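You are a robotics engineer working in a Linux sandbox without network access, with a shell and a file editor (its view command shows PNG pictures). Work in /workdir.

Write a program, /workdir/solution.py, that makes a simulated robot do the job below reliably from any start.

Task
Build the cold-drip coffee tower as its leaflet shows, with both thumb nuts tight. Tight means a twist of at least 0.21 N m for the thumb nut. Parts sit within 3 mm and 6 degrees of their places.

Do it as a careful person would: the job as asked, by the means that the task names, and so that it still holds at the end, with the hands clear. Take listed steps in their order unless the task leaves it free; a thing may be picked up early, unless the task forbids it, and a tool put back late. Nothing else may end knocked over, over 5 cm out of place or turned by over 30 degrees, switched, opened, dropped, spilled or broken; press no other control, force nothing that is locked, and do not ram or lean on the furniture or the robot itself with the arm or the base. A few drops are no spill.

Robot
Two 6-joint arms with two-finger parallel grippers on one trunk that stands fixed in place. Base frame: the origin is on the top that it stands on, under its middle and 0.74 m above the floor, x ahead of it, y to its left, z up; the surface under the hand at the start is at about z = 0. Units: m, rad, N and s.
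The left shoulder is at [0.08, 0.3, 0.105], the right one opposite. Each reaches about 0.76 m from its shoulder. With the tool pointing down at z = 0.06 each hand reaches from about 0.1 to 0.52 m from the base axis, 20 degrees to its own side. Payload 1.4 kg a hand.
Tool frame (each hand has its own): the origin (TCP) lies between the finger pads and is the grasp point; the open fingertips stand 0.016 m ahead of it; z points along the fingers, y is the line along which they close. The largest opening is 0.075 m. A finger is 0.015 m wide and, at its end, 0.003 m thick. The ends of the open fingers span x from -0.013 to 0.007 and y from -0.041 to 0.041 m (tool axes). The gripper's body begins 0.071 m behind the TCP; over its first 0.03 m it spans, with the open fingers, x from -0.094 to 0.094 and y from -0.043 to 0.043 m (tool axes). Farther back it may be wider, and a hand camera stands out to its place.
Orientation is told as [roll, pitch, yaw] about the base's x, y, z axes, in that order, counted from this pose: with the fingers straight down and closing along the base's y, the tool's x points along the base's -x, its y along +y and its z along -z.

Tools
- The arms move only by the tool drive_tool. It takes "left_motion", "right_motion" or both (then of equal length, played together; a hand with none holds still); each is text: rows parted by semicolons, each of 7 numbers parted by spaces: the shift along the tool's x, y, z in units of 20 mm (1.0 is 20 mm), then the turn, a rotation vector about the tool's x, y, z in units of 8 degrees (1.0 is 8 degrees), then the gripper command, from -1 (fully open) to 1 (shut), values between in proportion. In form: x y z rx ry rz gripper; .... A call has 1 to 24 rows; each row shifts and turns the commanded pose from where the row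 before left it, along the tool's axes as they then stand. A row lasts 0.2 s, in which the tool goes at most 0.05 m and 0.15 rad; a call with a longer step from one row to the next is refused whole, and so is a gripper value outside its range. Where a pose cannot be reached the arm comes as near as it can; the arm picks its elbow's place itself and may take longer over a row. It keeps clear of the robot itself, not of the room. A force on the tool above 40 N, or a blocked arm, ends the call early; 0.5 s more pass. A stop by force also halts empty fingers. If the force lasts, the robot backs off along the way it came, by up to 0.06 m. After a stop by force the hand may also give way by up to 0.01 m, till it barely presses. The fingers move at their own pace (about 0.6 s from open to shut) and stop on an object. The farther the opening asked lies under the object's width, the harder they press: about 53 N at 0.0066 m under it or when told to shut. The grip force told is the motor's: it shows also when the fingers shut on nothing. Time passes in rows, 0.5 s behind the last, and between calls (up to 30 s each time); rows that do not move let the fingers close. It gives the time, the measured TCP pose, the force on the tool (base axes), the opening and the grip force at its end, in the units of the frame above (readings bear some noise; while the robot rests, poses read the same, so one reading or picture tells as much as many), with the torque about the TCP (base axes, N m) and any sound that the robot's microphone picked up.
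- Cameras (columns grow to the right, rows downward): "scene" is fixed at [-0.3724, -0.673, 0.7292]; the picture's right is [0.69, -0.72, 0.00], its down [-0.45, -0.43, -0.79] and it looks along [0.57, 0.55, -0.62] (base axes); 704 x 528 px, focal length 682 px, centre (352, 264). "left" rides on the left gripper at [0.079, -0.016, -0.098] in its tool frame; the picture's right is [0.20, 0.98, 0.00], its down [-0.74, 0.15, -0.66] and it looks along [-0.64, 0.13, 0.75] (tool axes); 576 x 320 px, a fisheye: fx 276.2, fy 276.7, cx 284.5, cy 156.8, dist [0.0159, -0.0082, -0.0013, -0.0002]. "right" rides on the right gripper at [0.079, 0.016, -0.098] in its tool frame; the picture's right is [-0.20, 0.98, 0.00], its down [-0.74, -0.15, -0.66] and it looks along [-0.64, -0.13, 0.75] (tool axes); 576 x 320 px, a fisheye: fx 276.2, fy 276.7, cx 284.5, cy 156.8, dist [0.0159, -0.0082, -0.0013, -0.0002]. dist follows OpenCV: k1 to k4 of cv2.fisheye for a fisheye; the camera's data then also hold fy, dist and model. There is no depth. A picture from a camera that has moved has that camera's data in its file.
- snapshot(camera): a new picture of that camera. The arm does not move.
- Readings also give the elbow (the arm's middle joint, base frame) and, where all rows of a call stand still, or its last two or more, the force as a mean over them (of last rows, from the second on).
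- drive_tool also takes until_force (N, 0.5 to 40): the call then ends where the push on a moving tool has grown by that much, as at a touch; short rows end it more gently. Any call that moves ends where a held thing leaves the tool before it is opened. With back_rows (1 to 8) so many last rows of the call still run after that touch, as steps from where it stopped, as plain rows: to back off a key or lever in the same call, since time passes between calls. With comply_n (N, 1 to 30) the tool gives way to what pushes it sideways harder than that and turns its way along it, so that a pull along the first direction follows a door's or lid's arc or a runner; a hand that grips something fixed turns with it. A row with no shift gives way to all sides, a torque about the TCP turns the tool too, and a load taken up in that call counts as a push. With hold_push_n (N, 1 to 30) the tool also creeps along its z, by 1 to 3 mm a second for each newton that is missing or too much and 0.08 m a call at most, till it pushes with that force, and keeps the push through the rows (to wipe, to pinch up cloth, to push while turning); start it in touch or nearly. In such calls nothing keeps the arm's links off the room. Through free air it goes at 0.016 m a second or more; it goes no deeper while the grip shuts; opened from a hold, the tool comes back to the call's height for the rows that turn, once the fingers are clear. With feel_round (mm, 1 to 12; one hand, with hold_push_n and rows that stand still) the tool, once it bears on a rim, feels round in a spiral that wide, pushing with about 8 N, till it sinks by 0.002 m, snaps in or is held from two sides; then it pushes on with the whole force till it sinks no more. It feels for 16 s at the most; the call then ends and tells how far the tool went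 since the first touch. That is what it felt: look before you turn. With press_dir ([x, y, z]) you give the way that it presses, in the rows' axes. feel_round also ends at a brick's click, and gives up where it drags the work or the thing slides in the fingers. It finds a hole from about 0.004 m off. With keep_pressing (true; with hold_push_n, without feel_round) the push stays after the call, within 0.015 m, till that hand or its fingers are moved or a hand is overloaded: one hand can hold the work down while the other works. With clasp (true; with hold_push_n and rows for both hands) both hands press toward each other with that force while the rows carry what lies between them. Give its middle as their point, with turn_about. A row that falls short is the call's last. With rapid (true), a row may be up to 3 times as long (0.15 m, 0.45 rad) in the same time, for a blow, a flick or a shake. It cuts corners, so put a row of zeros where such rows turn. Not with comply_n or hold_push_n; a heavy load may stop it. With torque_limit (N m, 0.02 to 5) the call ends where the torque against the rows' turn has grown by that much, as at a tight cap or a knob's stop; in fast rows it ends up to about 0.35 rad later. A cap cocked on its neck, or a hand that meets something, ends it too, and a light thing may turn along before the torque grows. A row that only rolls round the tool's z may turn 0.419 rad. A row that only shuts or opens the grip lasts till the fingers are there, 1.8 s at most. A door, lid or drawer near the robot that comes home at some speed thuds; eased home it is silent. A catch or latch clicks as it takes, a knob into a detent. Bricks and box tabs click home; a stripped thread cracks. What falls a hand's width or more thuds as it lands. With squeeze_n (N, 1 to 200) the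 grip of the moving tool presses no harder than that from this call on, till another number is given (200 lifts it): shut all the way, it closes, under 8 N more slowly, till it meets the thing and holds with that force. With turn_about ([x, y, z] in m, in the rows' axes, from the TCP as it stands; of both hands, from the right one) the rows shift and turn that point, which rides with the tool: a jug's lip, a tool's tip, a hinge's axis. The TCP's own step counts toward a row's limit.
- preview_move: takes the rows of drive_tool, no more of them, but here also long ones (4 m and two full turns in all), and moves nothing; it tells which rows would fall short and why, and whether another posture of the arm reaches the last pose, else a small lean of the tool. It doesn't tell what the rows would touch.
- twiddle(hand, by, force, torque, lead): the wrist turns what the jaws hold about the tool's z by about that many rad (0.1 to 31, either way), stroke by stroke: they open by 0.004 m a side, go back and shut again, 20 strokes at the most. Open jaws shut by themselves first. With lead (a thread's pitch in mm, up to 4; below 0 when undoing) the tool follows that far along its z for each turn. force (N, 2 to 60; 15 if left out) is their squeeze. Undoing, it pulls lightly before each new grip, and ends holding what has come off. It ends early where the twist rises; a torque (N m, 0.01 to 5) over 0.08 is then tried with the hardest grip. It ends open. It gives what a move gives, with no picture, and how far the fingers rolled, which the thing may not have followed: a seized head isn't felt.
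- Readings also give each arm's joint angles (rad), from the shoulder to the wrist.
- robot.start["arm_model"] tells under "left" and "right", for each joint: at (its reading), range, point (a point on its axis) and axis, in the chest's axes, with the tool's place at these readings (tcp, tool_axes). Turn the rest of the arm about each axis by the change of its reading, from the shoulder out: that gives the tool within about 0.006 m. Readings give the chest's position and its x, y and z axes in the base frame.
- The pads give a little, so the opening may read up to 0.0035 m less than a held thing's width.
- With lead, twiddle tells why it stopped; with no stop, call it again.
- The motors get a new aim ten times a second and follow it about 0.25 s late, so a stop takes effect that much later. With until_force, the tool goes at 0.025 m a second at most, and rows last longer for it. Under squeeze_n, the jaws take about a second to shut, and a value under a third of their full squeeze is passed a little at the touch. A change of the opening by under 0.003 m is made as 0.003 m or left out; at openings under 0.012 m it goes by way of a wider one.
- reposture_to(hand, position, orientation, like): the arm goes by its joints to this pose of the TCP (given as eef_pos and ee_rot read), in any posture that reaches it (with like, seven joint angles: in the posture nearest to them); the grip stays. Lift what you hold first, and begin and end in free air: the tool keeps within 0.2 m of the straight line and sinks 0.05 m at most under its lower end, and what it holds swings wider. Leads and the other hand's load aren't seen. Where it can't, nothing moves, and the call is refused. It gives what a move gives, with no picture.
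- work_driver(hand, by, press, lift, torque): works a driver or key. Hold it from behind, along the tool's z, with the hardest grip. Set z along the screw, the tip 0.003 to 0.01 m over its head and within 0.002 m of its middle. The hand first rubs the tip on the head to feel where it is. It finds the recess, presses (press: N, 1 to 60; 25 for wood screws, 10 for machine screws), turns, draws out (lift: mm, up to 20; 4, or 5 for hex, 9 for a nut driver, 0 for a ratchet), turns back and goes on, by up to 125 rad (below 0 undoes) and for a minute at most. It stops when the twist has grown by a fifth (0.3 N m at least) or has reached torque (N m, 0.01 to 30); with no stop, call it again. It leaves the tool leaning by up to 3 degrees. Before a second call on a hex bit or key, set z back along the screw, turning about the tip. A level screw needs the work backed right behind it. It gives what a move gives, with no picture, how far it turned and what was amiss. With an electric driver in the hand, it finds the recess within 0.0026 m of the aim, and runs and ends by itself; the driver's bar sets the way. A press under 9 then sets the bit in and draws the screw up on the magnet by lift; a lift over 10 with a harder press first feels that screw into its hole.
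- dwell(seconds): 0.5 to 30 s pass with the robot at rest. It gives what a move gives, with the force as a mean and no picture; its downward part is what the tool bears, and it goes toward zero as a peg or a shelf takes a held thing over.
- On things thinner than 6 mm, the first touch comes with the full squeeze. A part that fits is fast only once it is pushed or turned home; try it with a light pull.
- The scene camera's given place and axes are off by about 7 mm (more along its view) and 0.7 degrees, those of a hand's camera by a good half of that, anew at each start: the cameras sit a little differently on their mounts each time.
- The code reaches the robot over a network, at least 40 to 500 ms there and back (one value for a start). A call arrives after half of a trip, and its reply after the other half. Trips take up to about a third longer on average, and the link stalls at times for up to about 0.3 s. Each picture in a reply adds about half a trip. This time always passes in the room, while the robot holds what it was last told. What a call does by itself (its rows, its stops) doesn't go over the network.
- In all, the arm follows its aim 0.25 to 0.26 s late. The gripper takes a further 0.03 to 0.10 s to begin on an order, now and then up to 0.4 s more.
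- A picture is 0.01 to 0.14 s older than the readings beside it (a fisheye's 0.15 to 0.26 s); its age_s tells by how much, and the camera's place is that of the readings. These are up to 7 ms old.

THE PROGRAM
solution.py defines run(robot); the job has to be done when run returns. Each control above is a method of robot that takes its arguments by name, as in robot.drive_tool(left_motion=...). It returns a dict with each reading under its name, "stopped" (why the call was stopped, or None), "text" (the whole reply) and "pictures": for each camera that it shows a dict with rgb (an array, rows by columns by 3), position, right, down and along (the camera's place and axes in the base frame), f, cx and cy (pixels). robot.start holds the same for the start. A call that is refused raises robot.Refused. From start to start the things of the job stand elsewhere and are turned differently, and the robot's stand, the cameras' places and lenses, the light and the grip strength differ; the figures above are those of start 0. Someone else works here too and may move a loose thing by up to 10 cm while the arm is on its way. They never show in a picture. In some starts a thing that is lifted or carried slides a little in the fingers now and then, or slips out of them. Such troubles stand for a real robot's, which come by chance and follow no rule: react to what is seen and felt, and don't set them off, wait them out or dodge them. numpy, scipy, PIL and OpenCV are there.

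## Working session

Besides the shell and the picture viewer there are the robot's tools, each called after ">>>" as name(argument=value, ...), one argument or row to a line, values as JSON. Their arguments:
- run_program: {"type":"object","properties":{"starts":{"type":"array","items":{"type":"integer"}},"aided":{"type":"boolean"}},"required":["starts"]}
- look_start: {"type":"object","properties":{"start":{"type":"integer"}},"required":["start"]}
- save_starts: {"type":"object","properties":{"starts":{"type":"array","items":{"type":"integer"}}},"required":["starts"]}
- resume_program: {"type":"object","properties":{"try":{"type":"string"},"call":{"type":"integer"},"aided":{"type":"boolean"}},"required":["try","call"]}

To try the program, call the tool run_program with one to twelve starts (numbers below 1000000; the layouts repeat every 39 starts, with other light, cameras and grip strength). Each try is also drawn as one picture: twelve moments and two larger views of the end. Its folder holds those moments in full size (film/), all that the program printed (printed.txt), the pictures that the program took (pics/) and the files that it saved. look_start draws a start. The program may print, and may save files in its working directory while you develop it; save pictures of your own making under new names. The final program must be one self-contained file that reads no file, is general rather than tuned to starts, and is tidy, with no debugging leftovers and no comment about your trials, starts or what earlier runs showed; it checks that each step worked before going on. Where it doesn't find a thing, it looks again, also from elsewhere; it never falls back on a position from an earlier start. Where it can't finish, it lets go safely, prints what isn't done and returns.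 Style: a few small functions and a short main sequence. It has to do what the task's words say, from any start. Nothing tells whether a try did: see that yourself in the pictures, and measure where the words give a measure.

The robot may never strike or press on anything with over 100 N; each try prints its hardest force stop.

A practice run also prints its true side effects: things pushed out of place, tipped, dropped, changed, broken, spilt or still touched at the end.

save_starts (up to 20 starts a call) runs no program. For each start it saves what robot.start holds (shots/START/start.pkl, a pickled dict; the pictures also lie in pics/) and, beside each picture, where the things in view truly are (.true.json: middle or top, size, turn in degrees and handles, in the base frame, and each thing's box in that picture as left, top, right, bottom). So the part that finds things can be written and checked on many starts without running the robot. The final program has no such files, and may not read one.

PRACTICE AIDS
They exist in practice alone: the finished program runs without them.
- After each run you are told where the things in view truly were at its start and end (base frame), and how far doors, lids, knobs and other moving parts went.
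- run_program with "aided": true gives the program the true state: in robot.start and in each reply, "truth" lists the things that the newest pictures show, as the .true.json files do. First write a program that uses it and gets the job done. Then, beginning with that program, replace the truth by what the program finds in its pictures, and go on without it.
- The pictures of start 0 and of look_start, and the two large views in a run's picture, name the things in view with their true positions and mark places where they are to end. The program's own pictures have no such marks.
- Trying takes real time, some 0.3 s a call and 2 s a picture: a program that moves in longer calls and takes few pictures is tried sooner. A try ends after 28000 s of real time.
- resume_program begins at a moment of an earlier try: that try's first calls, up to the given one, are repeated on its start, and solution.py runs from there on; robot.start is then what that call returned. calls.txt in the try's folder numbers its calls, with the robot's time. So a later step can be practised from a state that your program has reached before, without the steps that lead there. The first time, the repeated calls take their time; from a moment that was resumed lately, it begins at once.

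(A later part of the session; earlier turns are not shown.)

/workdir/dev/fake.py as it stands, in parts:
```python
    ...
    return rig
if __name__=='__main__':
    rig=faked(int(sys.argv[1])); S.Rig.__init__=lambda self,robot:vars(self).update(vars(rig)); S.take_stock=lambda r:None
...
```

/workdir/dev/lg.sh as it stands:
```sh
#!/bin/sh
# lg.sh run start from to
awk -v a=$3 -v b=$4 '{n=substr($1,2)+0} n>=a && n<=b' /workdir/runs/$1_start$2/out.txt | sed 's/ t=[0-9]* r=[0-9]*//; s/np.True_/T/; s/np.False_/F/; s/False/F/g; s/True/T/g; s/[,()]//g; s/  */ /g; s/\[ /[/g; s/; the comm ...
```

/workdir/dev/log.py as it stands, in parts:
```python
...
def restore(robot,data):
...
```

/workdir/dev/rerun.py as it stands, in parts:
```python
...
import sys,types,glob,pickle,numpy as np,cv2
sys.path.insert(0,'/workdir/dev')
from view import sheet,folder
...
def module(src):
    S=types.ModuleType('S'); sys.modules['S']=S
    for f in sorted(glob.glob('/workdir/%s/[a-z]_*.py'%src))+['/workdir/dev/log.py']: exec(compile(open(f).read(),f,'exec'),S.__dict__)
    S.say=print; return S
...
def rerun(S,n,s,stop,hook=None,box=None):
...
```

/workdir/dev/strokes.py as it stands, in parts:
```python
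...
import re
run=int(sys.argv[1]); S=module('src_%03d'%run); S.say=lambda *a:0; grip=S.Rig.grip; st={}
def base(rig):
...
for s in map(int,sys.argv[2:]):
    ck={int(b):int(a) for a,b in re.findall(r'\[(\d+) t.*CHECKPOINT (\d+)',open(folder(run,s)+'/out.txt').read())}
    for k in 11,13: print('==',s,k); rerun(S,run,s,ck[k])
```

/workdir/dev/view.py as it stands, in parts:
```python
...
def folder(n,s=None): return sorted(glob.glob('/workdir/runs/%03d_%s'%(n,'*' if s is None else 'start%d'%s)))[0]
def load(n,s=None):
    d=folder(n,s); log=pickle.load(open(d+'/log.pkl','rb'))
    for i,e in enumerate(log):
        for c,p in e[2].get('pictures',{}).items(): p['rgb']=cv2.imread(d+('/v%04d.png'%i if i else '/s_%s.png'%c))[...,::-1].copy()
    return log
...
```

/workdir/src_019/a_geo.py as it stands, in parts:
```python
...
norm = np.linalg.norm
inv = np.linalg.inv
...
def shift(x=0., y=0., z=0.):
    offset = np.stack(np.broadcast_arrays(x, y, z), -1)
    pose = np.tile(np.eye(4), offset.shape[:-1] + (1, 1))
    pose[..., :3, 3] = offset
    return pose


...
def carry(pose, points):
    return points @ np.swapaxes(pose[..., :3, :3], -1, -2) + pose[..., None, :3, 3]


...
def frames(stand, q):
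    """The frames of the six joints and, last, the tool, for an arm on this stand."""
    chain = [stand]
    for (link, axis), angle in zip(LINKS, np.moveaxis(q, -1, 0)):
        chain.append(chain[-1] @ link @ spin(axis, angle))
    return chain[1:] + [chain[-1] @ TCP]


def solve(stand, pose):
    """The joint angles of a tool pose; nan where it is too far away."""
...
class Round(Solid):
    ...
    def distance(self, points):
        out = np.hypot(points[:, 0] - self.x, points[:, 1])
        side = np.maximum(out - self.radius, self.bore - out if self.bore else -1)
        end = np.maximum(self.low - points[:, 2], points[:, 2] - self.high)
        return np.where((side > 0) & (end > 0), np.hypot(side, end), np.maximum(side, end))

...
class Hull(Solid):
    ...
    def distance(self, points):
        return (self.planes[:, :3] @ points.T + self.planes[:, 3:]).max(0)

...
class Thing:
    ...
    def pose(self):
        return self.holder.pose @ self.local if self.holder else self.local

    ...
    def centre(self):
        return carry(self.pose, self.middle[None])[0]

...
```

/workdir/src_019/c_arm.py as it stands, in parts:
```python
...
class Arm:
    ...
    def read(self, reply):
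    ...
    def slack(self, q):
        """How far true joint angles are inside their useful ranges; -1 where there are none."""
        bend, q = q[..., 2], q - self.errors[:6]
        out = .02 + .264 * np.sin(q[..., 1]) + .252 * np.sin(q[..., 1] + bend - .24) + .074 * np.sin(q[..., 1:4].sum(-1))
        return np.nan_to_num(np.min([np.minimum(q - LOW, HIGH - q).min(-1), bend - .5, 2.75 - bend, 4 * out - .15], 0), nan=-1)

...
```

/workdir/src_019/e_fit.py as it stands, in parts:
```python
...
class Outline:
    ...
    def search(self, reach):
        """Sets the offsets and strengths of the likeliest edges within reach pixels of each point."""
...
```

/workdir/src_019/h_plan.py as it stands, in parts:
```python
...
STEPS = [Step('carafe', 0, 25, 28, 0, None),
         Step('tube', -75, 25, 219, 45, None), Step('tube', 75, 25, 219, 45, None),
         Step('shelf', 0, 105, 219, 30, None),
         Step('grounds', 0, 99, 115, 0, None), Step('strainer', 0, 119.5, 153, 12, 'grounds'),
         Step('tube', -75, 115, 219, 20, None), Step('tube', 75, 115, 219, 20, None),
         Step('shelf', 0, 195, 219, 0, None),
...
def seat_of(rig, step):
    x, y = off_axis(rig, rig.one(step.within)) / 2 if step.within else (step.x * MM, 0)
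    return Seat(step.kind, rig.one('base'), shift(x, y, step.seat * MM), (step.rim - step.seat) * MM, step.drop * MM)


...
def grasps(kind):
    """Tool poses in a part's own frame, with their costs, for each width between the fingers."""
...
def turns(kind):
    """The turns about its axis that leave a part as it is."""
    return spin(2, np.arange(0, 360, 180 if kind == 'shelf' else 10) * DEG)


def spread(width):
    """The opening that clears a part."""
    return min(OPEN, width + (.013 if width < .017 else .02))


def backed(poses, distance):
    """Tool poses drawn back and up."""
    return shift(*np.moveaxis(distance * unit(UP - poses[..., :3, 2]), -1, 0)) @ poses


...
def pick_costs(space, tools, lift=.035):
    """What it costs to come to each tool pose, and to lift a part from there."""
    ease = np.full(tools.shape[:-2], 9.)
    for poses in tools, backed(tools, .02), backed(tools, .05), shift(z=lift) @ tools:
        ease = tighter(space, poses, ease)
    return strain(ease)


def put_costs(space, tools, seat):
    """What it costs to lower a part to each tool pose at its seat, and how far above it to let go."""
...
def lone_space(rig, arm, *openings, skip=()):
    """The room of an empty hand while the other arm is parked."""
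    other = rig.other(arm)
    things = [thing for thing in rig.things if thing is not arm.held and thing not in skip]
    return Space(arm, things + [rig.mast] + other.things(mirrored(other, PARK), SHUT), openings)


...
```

View /tmp/a.png

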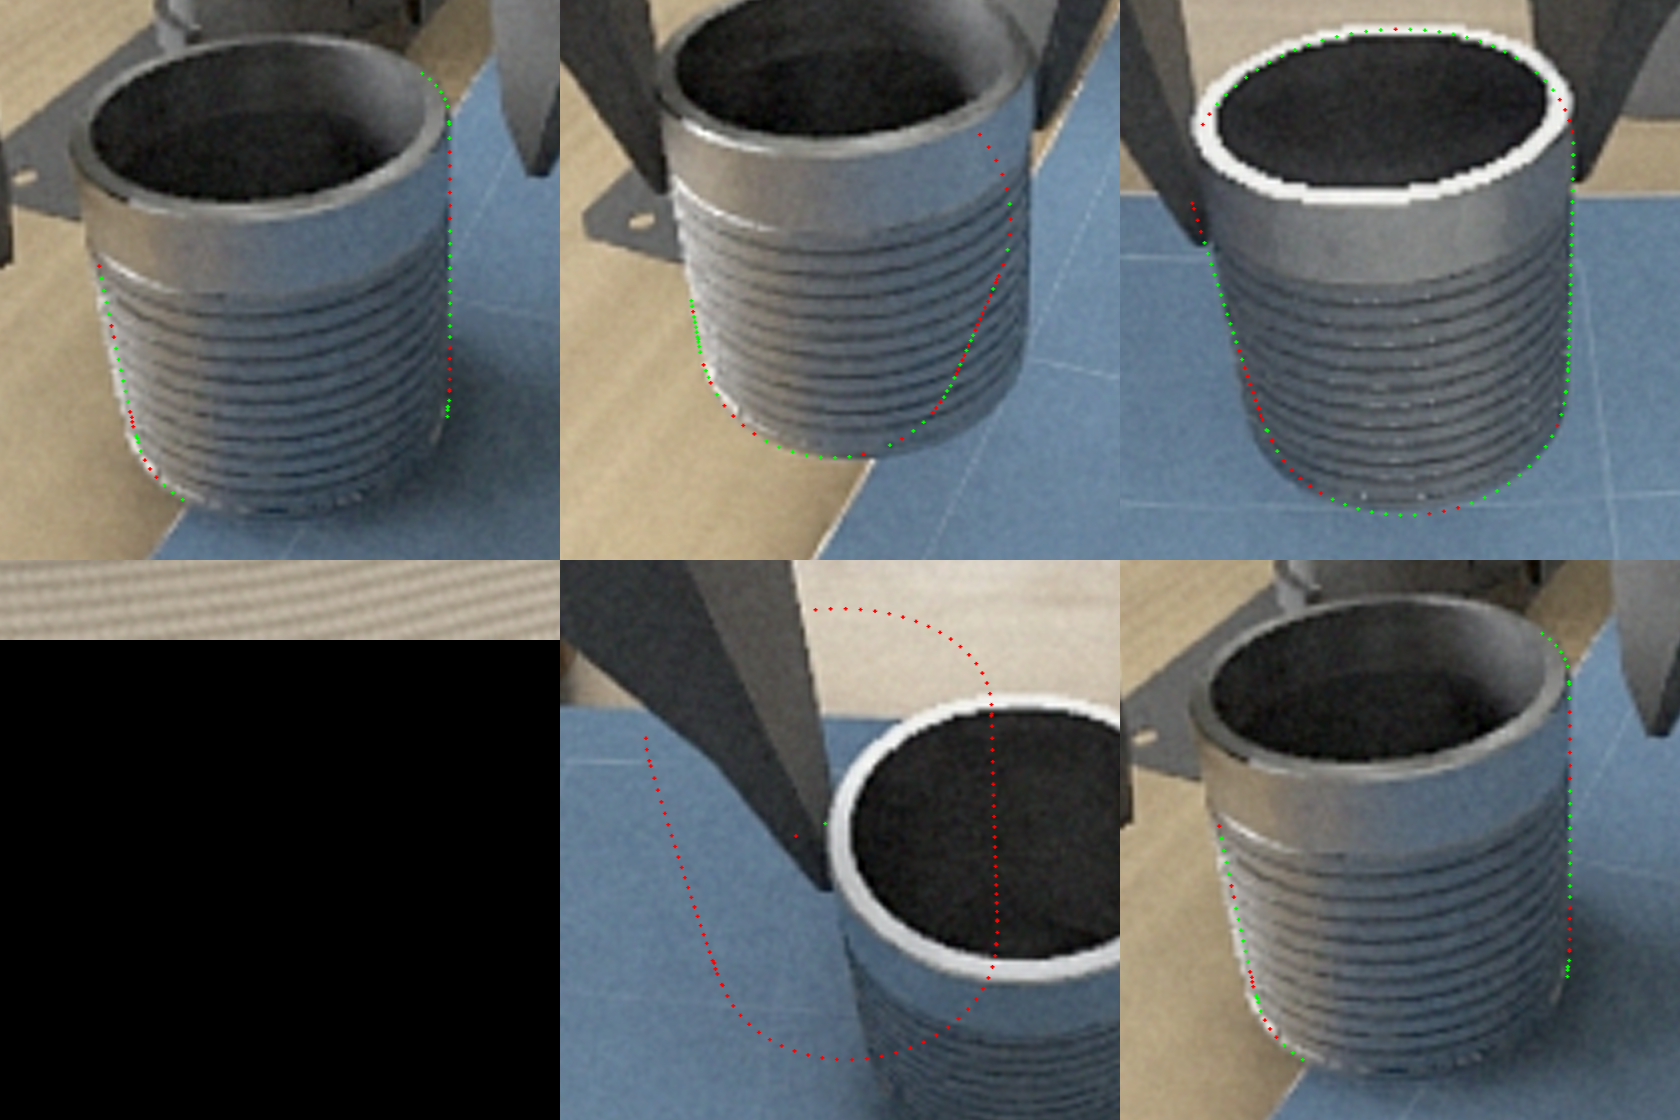

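```bash
cd /workdir; cat > dev/jumps.py <<'EOF'
# sudden changes of (estimate - truth) between consecutive looks at the same part
import sys,re,glob,numpy as np
for d in sorted(sum([glob.glob('/workdir/runs/%s_start*'%r) for r in sys.argv[1:]],[])):
    last=None; held=False
    for l in open(d+'/out.txt'):
        if 'TAKE' in l or 'CENTRE' in l or 'DONE' in l: last=None; held=False
        if re.search(r'grip . 0.0 ->',l): held=True
        if 'RELEASE' in l: held='rel'
        m=re.match(r'\[(\d+) .*look (\w+) (\w+) (\d+)/([\d.]+) err\[([^\]]*)\] tilt ([\d.]+)/(\d+)',l)
        if m:
            e=np.array(m[6].split(),float)
            if last is not None and int(m[4])>10 and (np.linalg.norm(e-last[0])>5 or abs(float(m[7])-int(m[8]))>9) and not (m[3]=='nut' and last[2]): print(d[-11:],m[1],m[2],m[3],held,last[1],'->',m[4],m[5],(e-last[0]).round(),'tilt',m[7],m[8])
            if int(m[4])>10: last=e,m[5],'| at' in l
EOF
python dev/jumps.py 018 019 | cut -c1-110
```

```text
018_start40 71 lr carafe True 0.71 -> 255 0.72 [2. 5. 2.] tilt 0.7 1
018_start40 108 rl tube True 0.72 -> 86 0.53 [ 4.  3. -0.] tilt 0.7 1
018_start40 234 lr shelf True 0.74 -> 336 0.78 [-6.  2.  0.] tilt 0.7 1
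018_start40 334 lr strainer True 0.65 -> 180 0.50 [-8.  5.  1.] tilt 0.9 1
018_start40 367 rl tube True 0.81 -> 65 0.54 [ 5.  2. -2.] tilt 0.4 0
018_start40 448 lr shelf True 0.79 -> 390 0.78 [-7. -2. -0.] tilt 0.5 0
018_start40 497 rl nut True 0.69 -> 74 0.66 [8. 4. 0.] tilt 0.6 2
018_start40 744 lr nut True 0.58 -> 102 0.73 [ 9. -0.  0.] tilt 2.1 1
018_start40 978 lr flask True 0.68 -> 299 0.74 [ 7. -0. -1.] tilt 1.3 2
018_start40 1013 r lid True 0.67 -> 111 0.76 [-1.  5.  0.] tilt 0.7 0
018_start40 1043 lr lid True 0.59 -> 233 0.47 [6. 1. 0.] tilt 1.3 1
018_start48 361 l shelf False 0.77 -> 251 0.04 [ 10. -65.   1.] tilt 7.5 7
018_start55 67 lr carafe True 0.73 -> 181 0.67 [-3.  9.  1.] tilt 1.0 1
018_start55 96 r tube True 0.52 -> 50 0.54 [ 0. -6.  2.] tilt 20.0 1
018_start55 101 lr tube rel 0.54 -> 40 0.54 [ -0. -44. -11.] tilt 10.9 0
018_start55 180 lr tube True 0.84 -> 77 0.68 [10.  3. -2.] tilt 2.0 1
018_start55 226 rl tube True 0.72 -> 131 0.67 [13.  2.  2.] tilt 0.8 1
018_start55 368 l shelf True 0.57 -> 256 0.62 [-28.  -4.   1.] tilt 2.4 3
018_start55 442 rl shelf True 0.81 -> 379 0.57 [18.  7.  1.] tilt 0.4 1
018_start55 490 lr grounds True 0.77 -> 215 0.73 [-23.   7.   3.] tilt 2.5 3
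018_start55 533 lr strainer True 0.70 -> 182 0.56 [-11.  12.   2.] tilt 0.5 0
018_start55 582 rl tube True 0.79 -> 70 0.45 [ 5.  8. -0.] tilt 1.3 1
018_start55 624 rl tube True 0.83 -> 162 0.72 [14.  5.  0.] tilt 0.6 1
018_start55 794 l shelf True 0.70 -> 197 0.76 [-25.  -3.   0.] tilt 3.6 3
018_start55 869 rl shelf True 0.76 -> 222 0.73 [15. 10. -0.] tilt 0.9 1
018_start55 925 rl nut True 0.80 -> 125 0.51 [ 3. 16. -0.] tilt 0.2 1
018_start55 1136 lr nut True 0.78 -> 108 0.65 [18. -0. -0.] tilt 0.1 0
018_start55 1409 rl flask True 0.72 -> 237 0.69 [4. 9. 0.] tilt 1.8 3
018_start55 1447 rl lid True 0.50 -> 276 0.57 [-1. 16.  1.] tilt 0.4 1
018_start56 180 lr shelf True 0.79 -> 371 0.80 [-7. -1.  0.] tilt 0.6 1
018_start56 257 lr strainer True 0.69 -> 167 0.58 [-5.  2.  0.] tilt 0.9 1
018_start56 338 lr tube True 0.86 -> 127 0.75 [ 4. -0.  3.] tilt 0.3 0
018_start56 688 rl nut True 0.66 -> 102 0.56 [4. 4. 0.] tilt 3.4 4
018_start56 924 lr lid True 0.43 -> 240 0.58 [ 1.  6. -4.] tilt 6.8 7
018_start59 54 l carafe False 0.64 -> 148 0.08 [22. 50.  0.] tilt 0.1 0
018_start59 999 l lid True 0.43 -> 135 0.47 [ 2.  1. -2.] tilt 19.5 1
018_start59 1004 lr lid rel 0.47 -> 62 0.17 [ 2. 10.  1.] tilt 3.3 0
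018_start61 90 lr carafe True 0.76 -> 230 0.75 [-8.  5.  0.] tilt 7.3 7
018_start61 131 rl tube True 0.78 -> 88 0.57 [2. 4. 1.] tilt 7.3 7
018_start61 204 lr shelf True 0.79 -> 340 0.76 [-4.  4.  1.] tilt 7.2 7
018_start61 281 lr strainer True 0.73 -> 126 0.57 [-2.  6. -0.] tilt 7.3 8
018_start61 356 lr tube True 0.82 -> 119 0.51 [ 6. -1.  0.] tilt 10.7 7
018_start61 412 lr shelf True 0.57 -> 333 0.74 [-6.  1. -0.] tilt 7.7 8
018_start61 656 rl nut True 0.83 -> 58 0.83 [ 8.  4. -0.] tilt 7.9 7
018_start61 912 rl flask True 0.69 -> 244 0.73 [-1.  6.  1.] tilt 7.2 7
018_start61 948 rl lid True 0.62 -> 191 0.56 [4. 4. 0.] tilt 7.3 7
018_start62 228 lr grounds True 0.62 -> 226 0.58 [-5.  2.  1.] tilt 0.7 1
018_start62 250 l strainer False 0.49 -> 83 0.05 [40. 61.  0.] tilt 0.2 0
018_start62 488 rl nut True 0.68 -> 104 0.74 [ 5.  2. -0.] tilt 1.2 2
018_start62 746 rl nut True 0.76 -> 82 0.79 [5. 2. 0.] tilt 0.3 0
018_start63 69 rl carafe True 0.71 -> 266 0.68 [-6. -6.  1.] tilt 2.2 2
018_start63 147 rl tube True 0.60 -> 121 0.81 [ 4. -8.  0.] tilt 1.6 2
018_start63 189 rl shelf True 0.60 -> 355 0.74 [-8. -4.  0.] tilt 2.0 2
018_start63 263 rl strainer True 0.45 -> 165 0.52 [ -5. -10.   0.] tilt 2.4 1
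018_start63 303 rl tube True 0.86 -> 131 0.75 [ 4. -4.  0.] tilt 2.7 3
018_start63 335 rl tube True 0.82 -> 134 0.49 [ 5. -8. -0.] tilt 0.5 0
018_start63 373 rl shelf True 0.73 -> 348 0.69 [ -8. -11.  -0.] tilt 2.5 2
018_start63 426 rl nut True 0.82 -> 83 0.67 [8. 4. 1.] tilt 1.4 1
018_start63 615 rl nut True 0.77 -> 104 0.76 [ 3. -7.  0.] tilt 1.5 2
018_start63 942 rl flask True 0.53 -> 274 0.58 [ 10. -12.   1.] tilt 5.7 6
018_start63 983 rl lid True 0.56 -> 241 0.33 [ 9. -2.  4.] tilt 9.1 2
018_start73 103 lr tube True 0.72 -> 116 0.67 [-9.  3.  0.] tilt 0.7 1
018_start73 181 lr shelf True 0.73 -> 375 0.72 [8. 2. 0.] tilt 3.7 4
018_start73 267 lr strainer True 0.69 -> 186 0.64 [ 5. -4.  1.] tilt 1.3 2
018_start73 305 lr tube True 0.78 -> 117 0.67 [-7.  0. -0.] tilt 0.1 1
018_start73 385 lr shelf True 0.74 -> 346 0.66 [7. 1. 0.] tilt 1.1 1
018_start73 533 lr nut True 0.64 -> 96 0.63 [-10.  -1.   1.] tilt 1.3 1
018_start73 913 rl flask True 0.68 -> 262 0.66 [-8. -5. -0.] tilt 3.0 4
018_start73 1010 lr lid True 0.45 -> 224 0.46 [-4.  5.  1.] tilt 1.3 1
018_start75 657 r nut True 0.52 -> 42 0.34 [-2.  3. -0.] tilt 9.5 0
018_start75 660 r nut True 0.34 -> 66 0.51 [ 4. -9. -1.] tilt 14.2 18
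018_start75 700 l nut True 0.49 -> 110 0.49 [ -1.   8. -12.] tilt 23.9 5
018_start75 705 lr nut rel 0.49 -> 136 0.81 [-0. -9. 14.] tilt 4.2 0
019_start78 281 rl strainer True 0.45 -> 146 0.44 [-1. -0. 10.] tilt 4.0 1
019_start78 286 rl strainer True 0.44 -> 154 0.47 [  1.  -0. -11.] tilt 1.1 0
019_start78 300 rl strainer True 0.47 -> 171 0.45 [-3.  1. 10.] tilt 2.2 2
019_start78 305 rl strainer True 0.45 -> 160 0.53 [  3.  -1. -10.] tilt 1.2 1
019_start83 277 r strainer True 0.55 -> 71 0.42 [-10.  10. -22.] tilt 27.3 1
019_start83 285 r strainer True 0.42 -> 121 0.62 [ 11. -10.  21.] tilt 15.8 27
019_start83 290 lr strainer rel 0.62 -> 99 0.07 [-18. -28.   2.] tilt 0.4 0
019_start85 153 lr tube True 0.86 -> 116 0.68 [6. 0. 1.] tilt 0.8 1
019_start85 178 r shelf False 0.80 -> 156 0.03 [-53. -36.   0.] tilt 0.1 0
019_start85 251 rl shelf True 0.76 -> 372 0.76 [-4. -4. -0.] tilt 0.3 0
019_start85 338 lr grounds True 0.76 -> 195 0.74 [-9.  1.  1.] tilt 0.4 0
019_start85 385 lr strainer True 0.73 -> 179 0.68 [-10.  -0.  -1.] tilt 0.6 1
019_start85 507 rl tube True 0.81 -> 117 0.68 [ 8.  0. -1.] tilt 1.1 1
019_start85 548 lr shelf True 0.70 -> 284 0.71 [-6.  2.  1.] tilt 0.8 1
019_start86 68 lr carafe True 0.68 -> 191 0.68 [ 6. -2.  1.] tilt 1.7 1
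019_start86 186 rl shelf True 0.57 -> 375 0.63 [11. -4.  1.] tilt 1.0 1
019_start86 308 lr strainer True 0.68 -> 187 0.65 [11. -4.  0.] tilt 1.5 2
019_start86 349 rl tube True 0.83 -> 129 0.74 [-5. -0. -3.] tilt 1.3 2
019_start86 419 lr shelf True 0.65 -> 424 0.73 [4. 4. 0.] tilt 3.8 4
019_start86 483 rl nut True 0.80 -> 101 0.66 [-10.  -4.   1.] tilt 0.2 3
019_start86 940 rl flask True 0.65 -> 245 0.72 [-9.  2. -0.] tilt 2.8 3
019_start86 977 rl lid True 0.58 -> 267 0.48 [-7. -3.  0.] tilt 1.0 1
019_start88 189 rl shelf True 0.81 -> 355 0.77 [-5. -0. -0.] tilt 0.8 1
019_start88 301 rl tube True 0.85 -> 137 0.78 [ 6. -0.  0.] tilt 0.3 0
019_start88 394 rl shelf True 0.83 -> 362 0.77 [-6. -2.  1.] tilt 0.2 0
019_start88 451 rl nut True 0.85 -> 100 0.75 [ 6.  3. -1.] tilt 0.8 1
019_start88 921 rl flask True 0.70 -> 344 0.70 [ 6. -1.  0.] tilt 2.4 2
019_start89 66 rl carafe True 0.54 -> 338 0.57 [-2. -5.  1.] tilt 4.1 4
019_start89 102 rl tube True 0.61 -> 104 0.58 [-9. -1. -0.] tilt 0.2 0
019_start89 181 lr shelf True 0.73 -> 322 0.72 [ 8. -3.  0.] tilt 0.3 0
019_start89 293 lr grounds True 0.71 -> 165 0.66 [ 5. -8.  0.] tilt 0.2 1
019_start89 372 lr tube True 0.83 -> 119 0.64 [-8. -1.  0.] tilt 1.0 1
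019_start89 446 lr shelf True 0.71 -> 289 0.66 [10. -2.  0.] tilt 1.2 2
019_start89 509 lr nut True 0.57 -> 91 0.62 [-7. -2.  1.] tilt 0.3 0
019_start89 1077 rl flask True 0.70 -> 204 0.68 [-6. -3.  1.] tilt 0.7 1
019_start89 1116 rl lid True 0.61 -> 256 0.51 [-9. -7.  1.] tilt 1.3 1
019_start91 68 lr carafe True 0.73 -> 234 0.66 [-5.  5.  1.] tilt 1.2 1
019_start91 167 lr tube True 0.61 -> 107 0.71 [8. 4. 1.] tilt 1.0 1
019_start91 206 rl tube True 0.86 -> 139 0.58 [ 6. -1.  1.] tilt 2.0 2
019_start91 244 rl shelf True 0.73 -> 391 0.75 [-5. -2.  1.] tilt 1.2 1
019_start91 283 lr grounds True 0.72 -> 195 0.77 [-10.   4.  -0.] tilt 1.4 1
019_start91 388 lr strainer True 0.56 -> 158 0.67 [-12.   4.   1.] tilt 1.1 2
019_start91 433 lr tube True 0.85 -> 88 0.73 [6. 2. 0.] tilt 0.3 0
019_start91 470 rl tube True 0.83 -> 140 0.78 [ 7. -2. -1.] tilt 0.4 1
019_start91 509 rl shelf True 0.77 -> 390 0.75 [-5.  1.  0.] tilt 1.1 1
019_start91 569 rl nut True 0.74 -> 98 0.74 [11.  3. -0.] tilt 0.8 1
019_start91 808 rl nut True 0.83 -> 85 0.79 [12.  6.  0.] tilt 0.6 1
019_start91 1064 rl flask True 0.74 -> 205 0.70 [ 9.  6. -0.] tilt 1.1 2
019_start91 1099 r lid True 0.57 -> 154 0.40 [ 2. -0. -2.] tilt 21.4 1
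019_start91 1108 rl lid True 0.40 -> 249 0.53 [3. 6. 3.] tilt 20.5 20
019_start93 137 l tube True 0.84 -> 70 0.82 [-0.  1. -5.] tilt 1.5 1
019_start93 141 lr tube True 0.82 -> 71 0.75 [1. 1. 5.] tilt 1.1 1
019_start96 225 lr grounds True 0.81 -> 183 0.75 [ 6. -1.  1.] tilt 1.6 1
019_start96 432 rl nut True 0.83 -> 108 0.81 [-7. -2.  0.] tilt 0.7 1
019_start96 865 rl flask True 0.75 -> 248 0.74 [-6. -0. -0.] tilt 1.4 2
019_start96 902 rl lid True 0.49 -> 261 0.47 [-4. -4.  1.] tilt 1.1 1
```

```bash
cd /workdir; export OMP_NUM_THREADS=1 OPENBLAS_NUM_THREADS=1; mkdir -p cases; cat > dev/cases.py <<'EOF'
# replays runs and stores the state at each call of track, with its pictures' numbers and the truth
import sys,re,os; sys.path.insert(0,'/workdir/dev')
from rerun import *
def encode(S,root):
    memo={}
    def enc(o):
        if isinstance(o,(S.Arm,S.Thing,S.Rig)):
            if id(o) not in memo:
                memo[id(o)]=[type(o).__name__,None]; memo[id(o)][1]={k:enc(v) for k,v in vars(o).items() if k not in('solids','points','middle','robot','guesses','found')}
            return ('@',id(o))
        if isinstance(o,S.Grasp): return ('G',[enc(x) for x in o])
        if isinstance(o,(list,tuple)): return ('L',[enc(x) for x in o])
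        if isinstance(o,dict): return ('D',[(enc(k),enc(v)) for k,v in o.items()])
        return o
    return enc(root),memo,0
if __name__=='__main__':
  for a in sys.argv[1:]:
    run,s=map(int,a.split(':')); S=module('src_%03d'%run); S.say=lambda *a:0; S.print=lambda *a:0; real=S.track
    def track(rig,thing,pivot,*arms):
        i=S.L.i; pickle.dump(encode(S,[rig,[thing,pivot,list(arms)]]),open('/workdir/cases/%03d_%d_%04d.pkl'%(run,s,i),'wb')); real(rig,thing,pivot,*arms)
    S.track=track
    txt=open(folder(run,s)+'/out.txt').read(); ck={int(b):int(a) for a,b in re.findall(r'\[(\d+) t.*CHECKPOINT (\d+)',txt)}
    for k in sorted(ck):
        if k in (10,12,15): continue
        try: rerun(S,run,s,ck.get(k+1,ck[k]+40))
        except Exception as e: print(a,k,repr(e))
    print(a,'done',flush=True)
EOF
(python dev/cases.py 18:40 18:48 18:55 18:56 18:59 18:61 18:62 18:63 18:73 18:75 18:76 > /tmp/c18.txt 2>&1 &) ; (python dev/cases.py 19:78 19:83 19:91 19:93 19:85 19:86 19:88 19:89 19:90 19:92 19:96 > /tmp/c19.txt 2>&1 &); dev/lg.sh 019 91 1090 1112 200; grep -n "out of reach" runs/019_start{86,91,89}/out.txt | cut -c1-220
```

```text
[1090] look r lid 104/0.76 err[0.3 -12.7 0.4] tilt 0.5/0
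[1091] slide miss [0.5 0.6 1.4] F [-0.2 1.2 1.9]
[1091] creep 0 miss [[0.5 0.6 1.4]]
[1092] look r lid 128/0.65 err[0.7 -12.7 0.3] tilt 0.5/0
[1093] slide miss [1.4 0.6 0.7] F [-0.7 0.2 2.8]
[1095] creep 2 miss [[-0.5 -0.1 -2.0]]
[1096] look r lid 150/0.57 err[0.4 -12.7 0.6] tilt 0.6/0
[1097] grip r 0.0 -> 16.3 55.1
[1098] slide miss [-2.2 -1.9 -5.3] F [0.1 1.0 -3.2]
[1099] look r lid 154/0.40 err[1.9 -12.9 -1.2] tilt 21.4/1
[1100] # drive_tool ['stops so far: 1 the hardest at 50 N' 'stopped in row 13 right hand: the force on the tool passed its limit at 50 N the readings are from after the stop']
[1101] # reposture_to ['stops so far: 1 the hardest at 50 N']
[1102] # reposture_to ['stops so far: 1 the hardest at 50 N']
[1102] PRINT Setback at the lid: stopped in row 13 right hand: the force on the tool passed its limit at 50 N the readings are from after the stop. 
[1102] RECOVER 1
[1102] ENTER lid drop 0.0
[1103] # drive_tool ['stops so far: 1 the hardest at 50 N']
[1104] # drive_tool ['stops so far: 1 the hardest at 50 N']
[1105] # drive_tool ['stops so far: 1 the hardest at 50 N']
[1106] # drive_tool ['stops so far: 1 the hardest at 50 N']
[1108] look rl lid 249/0.53 err[4.4 -6.7 1.8] tilt 20.5/20 | at [1.3 -0.1 284.1] lean [-6.2 -19.1] | base 32/0.81 err[3.9 -6.4 0.2] tilt 0.1/0 yaw 5.0/-173.0
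[1109] # drive_tool ['stops so far: 1 the hardest at 50 N']
[1109] slide miss [0.4 -0.4 -2.5] F [-2.3 -1.7 -6.0]
[1109] creep 0 miss [[0.4 -0.5 -0.5]]
[1111] look rl lid 239/0.53 err[3.7 -5.3 2. ] tilt 0.3/0 | at [0.7 -2.2 265.2] lean [0.1 0.3] | base 32/0.81 err[3.7 -6.3 0.3] tilt 0.1/0 yaw 5.2/-173.0
[1112] # drive_tool ['stops so far: 1 the hardest at 50 N']
runs/019_start86/out.txt:831:[1063 t=2237 r=5654]    # drive_tool ["right hand out of reach, approached as far as the arm can: row 1 (row 1: the arm can't take that pose from this posture; short by 0.0 m and 0.052 rad)"]
runs/019_start86/out.txt:832:[1065 t=2240 r=5657] PRINT Setback at the flask: a pose was out of reach. 
runs/019_start91/out.txt:29:[83 t=170 r=690]    # drive_tool ["left hand out of reach, approached as far as the arm can: row 1 (row 1: the arm can't take that pose from this posture; short by 0.0 m and 0.052 rad)"]
runs/019_start91/out.txt:30:[85 t=172 r=692] PRINT Setback at the carafe: a pose was out of reach. 
runs/019_start91/out.txt:873:[1165 t=2338 r=5588]    # drive_tool ["left hand out of reach, approached as far as the arm can: row 1 (row 1: the arm can't take that pose from this posture; short by 0.0 m and 0.07 rad)", '
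runs/019_start91/out.txt:876:[1167 t=2340 r=5590] PRINT Setback at the grounds: a pose was out of reach. 
```

```bash
cd /workdir; export OMP_NUM_THREADS=1 OPENBLAS_NUM_THREADS=1; cat > /tmp/t4.py <<'EOF'
import sys,time; sys.path.insert(0,'/workdir/dev')
from rerun import *
for s,i,h in (86,1063,'right'),(91,83,'left'),(91,1165,'left'):
    log=pickle.load(open(folder(19,s)+'/log.pkl','rb'))
    for j in range(i-3,i+2):
        n,k,r,_=log[j]; print(s,j,n,{a:(b[-70:] if isinstance(b,str) else '') for a,b in k.items()},r.get(h+'_joint angles'),r.get(h+'_eef_pos'))
log=pickle.load(open(folder(19,91)+'/log.pkl','rb'))
for j in range(1098,1103):
    n,k,r,_=log[j]; print(j,n,r.get('right_eef_pos'),r.get('right_ee_rot'),r.get('right_force'),r.get('right_joint angles'))
print(log[1100][1])
EOF
python /tmp/t4.py | cut -c1-900; dev/lg.sh 019 91 78 84 120;  dev/lg.sh 019 86 1056 1065 120
```

```text
86 1060 drive_tool {'right_motion': '000; 0.000000 -0.000000 -0.000000 -0.000000 0.000000 0.000000 1.000000'} [0.827, -0.276, 0.0, 1.674, 1.204, 1.969, 0.532] [0.2737, -0.1329, 0.2383]
86 1061 drive_tool {'right_motion': '000; 0.000000 -0.000000 0.000000 0.000000 -0.000000 -0.000000 1.000000'} [0.826, -0.279, 0.0, 1.674, 1.204, 1.967, 0.532] [0.2733, -0.1327, 0.239]
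86 1062 drive_tool {'right_motion': '000; 0.000000 0.000000 -0.000000 0.000000 -0.000000 -0.000000 1.000000'} [0.826, -0.279, 0.0, 1.674, 1.204, 1.967, 0.532] [0.2736, -0.1328, 0.2392]
86 1063 drive_tool {'right_motion': '0.000000 0.000000 -0.000000 0.000000 -0.000000 -0.000000 -0.866667'} [0.829, -0.278, 0.0, 1.672, 1.206, 1.969, 0.532] [0.2732, -0.1324, 0.239]
86 1064 reposture_to {'hand': 'left', 'position': '', 'orientation': ''} [0.829, -0.278, 0.0, 1.672, 1.206, 1.969, 0.532] [0.2732, -0.1324, 0.239]
91 80 drive_tool {'left_motion': '00000; 0.000000 -0.000000 0.000000 0.000000 0.000000 0.000000 1.000000'} [1.073, 0.583, 0.0, 1.264, 1.093, 1.48, -0.33] [0.2621, -0.0744, 0.0724]
91 81 snapshot {'camera': 'left'} None None
91 82 snapshot {'camera': 'right'} None None
91 83 drive_tool {'left_motion': '0.000000 -0.000000 0.000000 0.000000 0.000000 0.000000 -1.000000'} [1.075, 0.585, 0.0, 1.262, 1.094, 1.478, -0.33] [0.2614, -0.0743, 0.072]
91 84 reposture_to {'hand': 'left', 'position': '', 'orientation': ''} [1.075, 0.585, 0.0, 1.262, 1.094, 1.478, -0.33] [0.261, -0.0745, 0.072]
91 1162 drive_tool {'left_motion': '00000; 0.000000 0.000000 0.000000 0.000000 -0.000000 0.000000 1.000000'} [0.871, 0.082, 0.0, 2.532, -1.011, 1.002, 0.04] [0.2665, -0.0862, 0.1358]
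91 1163 drive_tool {'left_motion': '000; -0.000000 0.000000 -0.000000 0.000000 0.000000 -0.000000 1.000000'} [0.871, 0.084, 0.0, 2.531, -1.011, 1.002, 0.04] [0.2668, -0.0867, 0.1358]
91 1164 drive_tool {'left_motion': '00000; 0.000000 0.000000 0.000000 -0.000000 0.000000 0.000000 1.000000'} [0.871, 0.082, 0.0, 2.531, -1.012, 1.002, 0.038] [0.2669, -0.0865, 0.1364]
91 1165 drive_tool {'left_motion': '0.000000 0.000000 0.000000 -0.000000 0.000000 0.000000 -0.706667'} [0.869, 0.084, 0.0, 2.529, -1.009, 1.0, 0.037] [0.2673, -0.0862, 0.1357]
91 1166 reposture_to {'hand': 'left', 'position': '', 'orientation': ''} [0.867, 0.084, 0.0, 2.529, -1.009, 1.0, 0.037] [0.2676, -0.0861, 0.1357]
1098 drive_tool [0.4776, -0.1926, 0.0743] [-0.019, -0.873, 0.082] [0.1, 1.0, -3.2] [0.311, 0.11, 0.0, 2.128, 0.047, 1.765, 0.15]
1099 snapshot None None None None
1100 drive_tool [0.4649, -0.1827, 0.066] [-0.209, -1.174, 0.302] [-3.4, -0.3, 2.3] [0.393, 0.058, 0.0, 2.492, -0.572, 1.866, 0.037]
1101 reposture_to [0.4649, -0.1827, 0.0661] [-0.21, -1.173, 0.3] [-4.7, -0.6, 2.1] [0.393, 0.058, 0.0, 2.491, -0.571, 1.864, 0.037]
1102 reposture_to [0.465, -0.1822, 0.0666] [-0.211, -1.174, 0.304] [0.7, 0.0, 0.9] [0.394, 0.056, 0.0, 2.491, -0.571, 1.864, 0.037]
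{'right_motion': '0.731509 0.066741 0.189708 0.092664 -0.051502 -0.117983 1.000000; 0.093398 0.012326 0.044273 0.021905 -0.178384 -0.009358 1.000000; 0.137885 0.019537 0.065452 0.032056 -0.262019 -0.014289 1.000000; 0.136350 0.019479 0.057665 0.031256 -0.255866 -0.013717 1.000000; 0.134226 0.019318 0.050157 0.030441 -0.249522 -0.013137 1.000000; 0.775593 0.024373 0.328362 0.055981 -0.006868 -0.080728 1.000000; 0.204683 0.020065 0.070853 0.032285 -0.208929 -0.022120 1.000000; 0.120605 0.018836 0.032353 0.028424 -0.231696 -0.012889 1.000000; 0.118164 0.018630 0.027489 0.027586 -0.225051 -0.012418 1.000000; 0.115543 0.018247 0.022456 0.026819 -0.218739 -0.011922 1.000000; 0.112763 0.017632 0.017110 0.026142 -0.212831 -0.011400 1.000000; 0.062410 0.009820 0.007504 0.014395 -0.117162 -0.006259 1.000000; 0.026763 0.003278 -0.000382 0.006554 -0.051951 -0.002443 1.000000; 0.006587 0.000713 -0.00
[79] look lr carafe 210/0.69 err[3.1 -5.8 1.7] tilt 0.3/0 | at [-1.5 -0.1 29. ] lean [0.4 -0.1] | base 488/0.73 err[3.4 
[79] creep 0 miss [[-1.5 -0.3 -2.0]]
[80] slide miss [0.9 -0.8 2. ] F [4.2 -7.5 0.3]
[82] look lr carafe 181/0.74 err[3.7 -5.7 1.7] tilt 0.3/0 | at [-0.5 -0. 26. ] lean [-0. -0.6] | base 511/0.76 err[4.2 -
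[82] ENTERED T
[82] RELEASE off [0.3 -0.5 1.0 -0.3 0.5 0.1]
[83] # drive_tool ["left hand out of reach approached as far as the arm can: row 1 row 1: the arm can't take that pose f
[1056] creep 2 miss [[0.3 -0.2 1.2]]
[1057] look r flask 165/0.73 err[3.2 5.3 2.3] tilt 0.2/0 | at [-0.3 0.2 185. ] lean [-0.2 -0.2] | base 0/0.00 err[3.1 4.
[1058] grip r 0.0 -> 57.1 12.1
[1062] creep 4 miss [[-0.6 0.1 -1.2]]
[1063] # drive_tool ["right hand out of reach approached as far as the arm can: row 1 row 1: the arm can't take that pos
[1065] PRINT Setback at the flask: a pose was out of reach. 
```

```bash
cd /workdir; export OMP_NUM_THREADS=1 OPENBLAS_NUM_THREADS=1; cat > /tmp/t5.py <<'EOF'
import sys,time; sys.path.insert(0,'/workdir/dev')
from rerun import *
S=module('src')
rig,parts=S.restore(None,pickle.load(open('/workdir/runs/019_start85/ck_11.pkl','rb')))
nut=[t for t in rig.things if t.kind=='nut' and not t.holder][0]; print(nut.pose.round(3)); seat=S.seat_of(rig,S.STEPS[10])
for t in rig.things: print(t.kind,t.centre.round(2),end='; ')
for arm in rig.arms:
  for width,poses,costs in S.grasps('nut'):
    T=nut.pose@S.turns('nut')[:,None]@poses; q=S.solve(arm.stand,T); sl=arm.slack(q); sp=S.lone_space(rig,arm,S.spread(width)); r=sp(q)
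    print(arm.name,'reach',(sl>.035).sum(),'clear',((sl>.035)&(r>0)).sum(),'best room',r[sl>.035].max(initial=-1),'pick',np.isfinite(S.pick_costs(sp,T)).sum(), 'put',np.isfinite(S.put_costs(S.lone_space(rig,arm,width,S.spread(width)),seat.pose@S.turns('nut')[:,None]@poses,seat)[0]).sum())
    pc=S.pick_costs(sp,T)
    for i in np.argsort(-np.where(sl>.035,r,-1).ravel())[:5]:
        i=np.unravel_index(i,r.shape); P=T[i]
        print('  ',q[i].round(2),'sl %.2f room %.4f'%(sl[i],r[i]),'z',P[:3,2].round(2),[(round(float(arm.slack(x)),2),round(float(sp(x)),4)) for x in S.solve(arm.stand,np.array([S.backed(P,.02),S.backed(P,.05),S.shift(z=.035)@P]))])
EOF
python /tmp/t5.py; dev/lg.sh 019 85 600 860 150 | grep -v 'creep\|slide miss\|grip [lr]\|look\|STROKE' | cut -c1-140 | head -20
```

```text
[[ 0.461 -0.887  0.     0.177]
 [ 0.887  0.461 -0.    -0.248]
 [ 0.     0.     1.     0.012]
 [ 0.     0.     0.     1.   ]]
board [ 0.33 -0.12  0.02]; base [ 0.3  -0.12  0.12]; leaflet [0.61 0.15 0.13]; shelf [ 0.29 -0.12  0.12]; flask [ 0.41 -0.41  0.05]; carafe [ 0.29 -0.12  0.07]; grounds [ 0.29 -0.12  0.14]; lid [ 0.5  -0.28  0.02]; strainer [ 0.29 -0.12  0.15]; tube [ 0.29 -0.19  0.08]; tube [ 0.3  -0.04  0.08]; nut [ 0.18 -0.25  0.02]; nut [ 0.29 -0.19  0.22]; tube [ 0.3  -0.04  0.17]; tube [ 0.29 -0.19  0.17]; shelf [ 0.3  -0.12  0.21]; left reach 1157 clear 0 best room -0.0035109417117555036 pick 0 put 547
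   [-1.24  0.67  1.52  0.19  0.48  0.42] sl 1.02 room -0.0035 z [-0.23 -0.73 -0.64] [(1.03, 0.0039), (1.02, 0.0041), (0.95, 0.0009)]
   [-1.24  0.67  1.53  0.18  0.48  0.42] sl 1.03 room -0.0046 z [-0.23 -0.73 -0.64] [(1.03, 0.0043), (1.03, 0.0036), (0.95, 0.001)]
   [-1.24  0.67  1.53  0.18  0.48  0.42] sl 1.03 room -0.0061 z [-0.23 -0.73 -0.64] [(1.04, 0.0043), (1.03, 0.0033), (0.96, 0.001)]
   [-1.22  1.05  0.71  1.08  0.65  1.06] sl 0.21 room -0.0079 z [-0.47 -0.43 -0.77] [(0.14, -0.0145), (-0.07, -1.0), (-0.06, -1.0)]
   [-1.24  0.91  0.97  0.83  0.58  0.85] sl 0.47 room -0.0079 z [-0.39 -0.51 -0.77] [(0.44, -0.0077), (0.37, -0.0088), (0.33, -0.0077)]
right reach 3130 clear 0 best room -0.005009070442487384 pick 0 put 425
   [ 0.19 -0.06  2.36  1.11 -0.09  0.31] sl 0.39 room -0.0050 z [-0.26  0.03 -0.97] [(0.38, -0.0048), (0.25, -0.0031), (0.31, -0.0065)]
   [ 0.19 -0.05  2.37  1.08 -0.09  0.31] sl 0.38 room -0.0050 z [-0.26  0.03 -0.97] [(0.41, -0.0045), (0.28, -0.0014), (0.34, -0.0071)]
   [ 0.22 -0.17  2.39  1.09 -0.06  0.34] sl 0.36 room -0.0052 z [-0.17  0.02 -0.98] [(0.4, -0.0053), (0.27, -0.0042), (0.33, -0.0059)]
   [ 0.22 -0.16  2.4   1.08 -0.06  0.34] sl 0.35 room -0.0052 z [-0.17  0.02 -0.98] [(0.41, -0.0053), (0.28, -0.0042), (0.34, -0.0061)]
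   [ 0.22 -0.16  2.4   1.08 -0.06  0.34] sl 0.35 room -0.0052 z [-0.17  0.02 -0.98] [(0.41, -0.0053), (0.29, -0.0042), (0.35, -0.0063)]
[603] held off plan [-0.5 0.0 -0.6 -0.0 -0.0 0.0]
[603] ENTER nut drop 0.0
[621] ENTERED T
[621] RELEASE off [0.5 -0.3 0.4 0.4 -0.6 -0.1]
[625] DONE mount nut setbacks 0 err[-6.5 -8.2 2.2] tilt 1.7/0 [-75.2 -0.1 213. ]
[625] CHECKPOINT 10 cpu 216 MB 378
[625] SWEEP 90 right t 45
[820] DONE screw nut setbacks 0 err[-6.1 -7.6 1.8] tilt 1.0/0 [-75.6 -0. 206.1]
[820] CHECKPOINT 11 cpu 227 MB 378
[820] LOSE nut 0 np.int640 np.float640.0 err[-8.3 -6.5 1.5] tilt 0.0/0
[820] PRINT Setback at the nut: no way to take the nut. 
[820] RECOVER 1
```

```bash
cd /workdir; export OMP_NUM_THREADS=1 OPENBLAS_NUM_THREADS=1; cat > /tmp/t5.py <<'EOF'
import sys,time; sys.path.insert(0,'/workdir/dev')
from rerun import *
S=module('src')
def why(sp,q,things):
    chain=S.frames(sp.arm.stand,q[None]); pts=S.carry(chain[-1],sp.points)[0]; out={}
    for t in things:
        d=t.distance(pts)-sp.margins; out[t.kind+' hand']=min(out.get(t.kind+' hand',(9,)),(round(d.min()*1e3,1),(sp.points[d.argmin()]*1e3).round().tolist()))
        for k,(j,c,r) in enumerate(sp.balls): out['%s L%d'%(t.kind,k)]=min(out.get('%s L%d'%(t.kind,k),(9,)),(round((t.distance(S.carry(chain[j],c)[0]).min()-r)*1e3,1),))
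    x,y,z=S.carry(S.inv(chain[1]),pts[None])[0].T; out['own']=(round(1e3*(np.sqrt(x**2+y**2+(z-np.clip(z,-.02,.27))**2).min()-.068),1),)
    out['foot']=(round(1e3*(S.norm(pts-[.06,.3*sp.arm.side,.04],axis=-1).min()-.115),1),)
    return {k:v for k,v in out.items() if v[0]<3}
if __name__=='__main__':
 for ck in 0,3,8,9,11:
  rig,parts=S.restore(None,pickle.load(open('/workdir/runs/019_start85/ck_%d.pkl'%ck,'rb')))
  nut=min([t for t in rig.things if t.kind=='nut'],key=lambda t:t.centre[0])
  for arm in rig.arms:
   for width,poses,costs in S.grasps('nut'):
    T=nut.pose@S.turns('nut')[:,None]@poses; q=S.solve(arm.stand,T); sl=arm.slack(q); sp=S.lone_space(rig,arm,S.spread(width)); r=sp(q)
    print(ck,arm.name,'clear',((sl>.035)&(r>0)).sum(),'best room %.4f'%r[sl>.035].max(initial=-1),'pick',np.isfinite(S.pick_costs(sp,T)).sum())
    for i in np.argsort(-np.where(sl>.035,r,-1).ravel())[:8:7]:
        i=np.unravel_index(i,r.shape); print('    ',T[i][:3,2].round(2),why(sp,q[i],rig.things))
EOF
python /tmp/t5.py | sed 's/np.float64//g'; cat /tmp/c18.txt /tmp/c19.txt
```

```text
0 left clear 0 best room -0.0034 pick 0
     [-0.23 -0.73 -0.64] {'board hand': ((-3.4), [102.0, -5.0, -98.0])}
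     [-0.47 -0.43 -0.77] {'board hand': ((-1.2), [7.0, 27.0, 16.0]), 'base hand': ((-8.1), [102.0, -31.0, -98.0]), 'tube hand': ((-0.2), [-38.0, 48.0, -52.0])}
0 right clear 0 best room -0.0078 pick 0
     [-0.17  0.02 -0.98] {'tube hand': ((-7.8), [-40.0, -27.0, -60.0]), 'own': ((0.3),), 'foot': ((-6.5),)}
     [-0.  0. -1.] {'base L4': ((-0.4),), 'tube hand': ((-7.9), [-61.0, -35.0, -37.0]), 'own': ((-0.9),), 'foot': ((-9.0),)}
3 left clear 0 best room -0.0040 pick 0
     [-0.23 -0.73 -0.64] {'board hand': ((-4.0), [102.0, -31.0, -98.0])}
     [-0.39 -0.51 -0.76] {'board hand': ((-1.6), [7.0, 24.0, 16.0]), 'base hand': ((-8.2), [102.0, -5.0, -98.0]), 'carafe hand': ((-6.8), [102.0, -5.0, -108.0])}
3 right clear 0 best room -0.0044 pick 0
     [-0.17  0.02 -0.98] {'board hand': ((0.6), [-9.0, 27.0, 16.0]), 'tube hand': ((2.0), [-94.0, 51.0, -60.0]), 'own': ((0.1),), 'foot': ((-6.0),)}
     [-0.26  0.03 -0.97] {'board hand': ((1.5), [-9.0, 27.0, 16.0]), 'tube hand': ((1.6), [-94.0, 51.0, -60.0]), 'own': ((1.6),), 'foot': ((-5.9),)}
8 left clear 0 best room -0.0045 pick 0
     [-0.23 -0.73 -0.64] {'board hand': ((-4.5), [102.0, -31.0, -98.0])}
     [-0.47 -0.44 -0.77] {'board hand': ((-1.5), [7.0, 24.0, 16.0]), 'base hand': ((-8.3), [102.0, -31.0, -98.0]), 'carafe hand': ((-8.3), [102.0, -15.0, -100.0]), 'tube hand': ((0.8), [-28.0, 27.0, -200.0])}
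8 right clear 0 best room -0.0042 pick 0
     [-0.17  0.02 -0.99] {'board hand': ((0.5), [-9.0, 27.0, 16.0]), 'base L3': ((2.8),), 'tube hand': ((1.8), [-94.0, 51.0, -60.0]), 'tube L3': ((-2.0),), 'tube L4': ((2.5),), 'own': ((0.5),), 'foot': ((-5.8),)}
     [-0.08  0.01 -1.  ] {'board hand': ((1.1), [-9.0, 27.0, 16.0]), 'base L3': ((0.7),), 'base L4': ((0.8),), 'shelf hand': ((2.4), [-96.0, 43.0, -88.0]), 'tube L3': ((-4.0),), 'tube L4': ((-4.0),), 'own': ((-0.3),), 'foot': ((-7.1),)}
9 left clear 0 best room -0.0047 pick 0
     [-0.23 -0.73 -0.64] {'board hand': ((-4.7), [102.0, -31.0, -98.0])}
     [-0.47 -0.44 -0.77] {'board hand': ((1.1), [7.0, -26.0, 16.0]), 'base hand': ((-6.3), [102.0, -31.0, -98.0]), 'shelf hand': ((-2.8), [-36.0, 30.0, -200.0]), 'shelf L3': ((-9.1),), 'shelf L4': ((-2.5),), 'carafe hand': ((-7.8), [84.0, -31.0, -124.0]), 'tube hand': ((0.7), [-28.0, 27.0, -200.0])}
9 right clear 0 best room -0.0049 pick 0
     [-0.34  0.04 -0.94] {'board hand': ((-0.6), [-9.0, 27.0, 16.0]), 'base hand': ((-0.0), [-52.0, 40.0, -31.0]), 'shelf L2': ((1.5),), 'shelf L3': ((-1.9),), 'tube hand': ((1.9), [-90.0, 51.0, -60.0]), 'foot': ((-5.5),)}
     [-0.25  0.03 -0.97] {'board hand': ((2.9), [-9.0, 27.0, 16.0]), 'shelf L2': ((0.7),), 'shelf L3': ((-5.7),), 'shelf L4': ((0.5),), 'tube hand': ((1.9), [-94.0, 51.0, -60.0]), 'own': ((2.3),), 'foot': ((-5.7),)}
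11 left clear 0 best room -0.0035 pick 0
     [-0.23 -0.73 -0.64] {'board hand': ((-3.1), [102.0, -31.0, -98.0])}
     [-0.47 -0.43 -0.77] {'board hand': ((-0.9), [7.0, 24.0, 16.0]), 'base hand': ((-8.3), [102.0, -31.0, -98.0]), 'shelf hand': ((-4.0), [-36.0, 30.0, -200.0]), 'shelf L3': ((-7.5),), 'shelf L4': ((-3.6),), 'carafe hand': ((-7.9), [84.0, -31.0, -124.0]), 'tube hand': ((-1.0), [-28.0, 27.0, -200.0]), 'nut L3': ((-3.3),)}
11 right clear 0 best room -0.0050 pick 0
     [-0.26  0.03 -0.97] {'board hand': ((0.9), [-9.0, -27.0, 16.0]), 'shelf L3': ((-2.5),), 'nut L3': ((2.7),), 'own': ((1.0),), 'foot': ((-5.7),)}
     [-0.34  0.04 -0.94] {'board hand': ((0.4), [-9.0, -27.0, 16.0]), 'base hand': ((0.4), [-52.0, 40.0, -31.0]), 'shelf L3': ((1.2),), 'own': ((2.5),), 'foot': ((-6.0),)}
```

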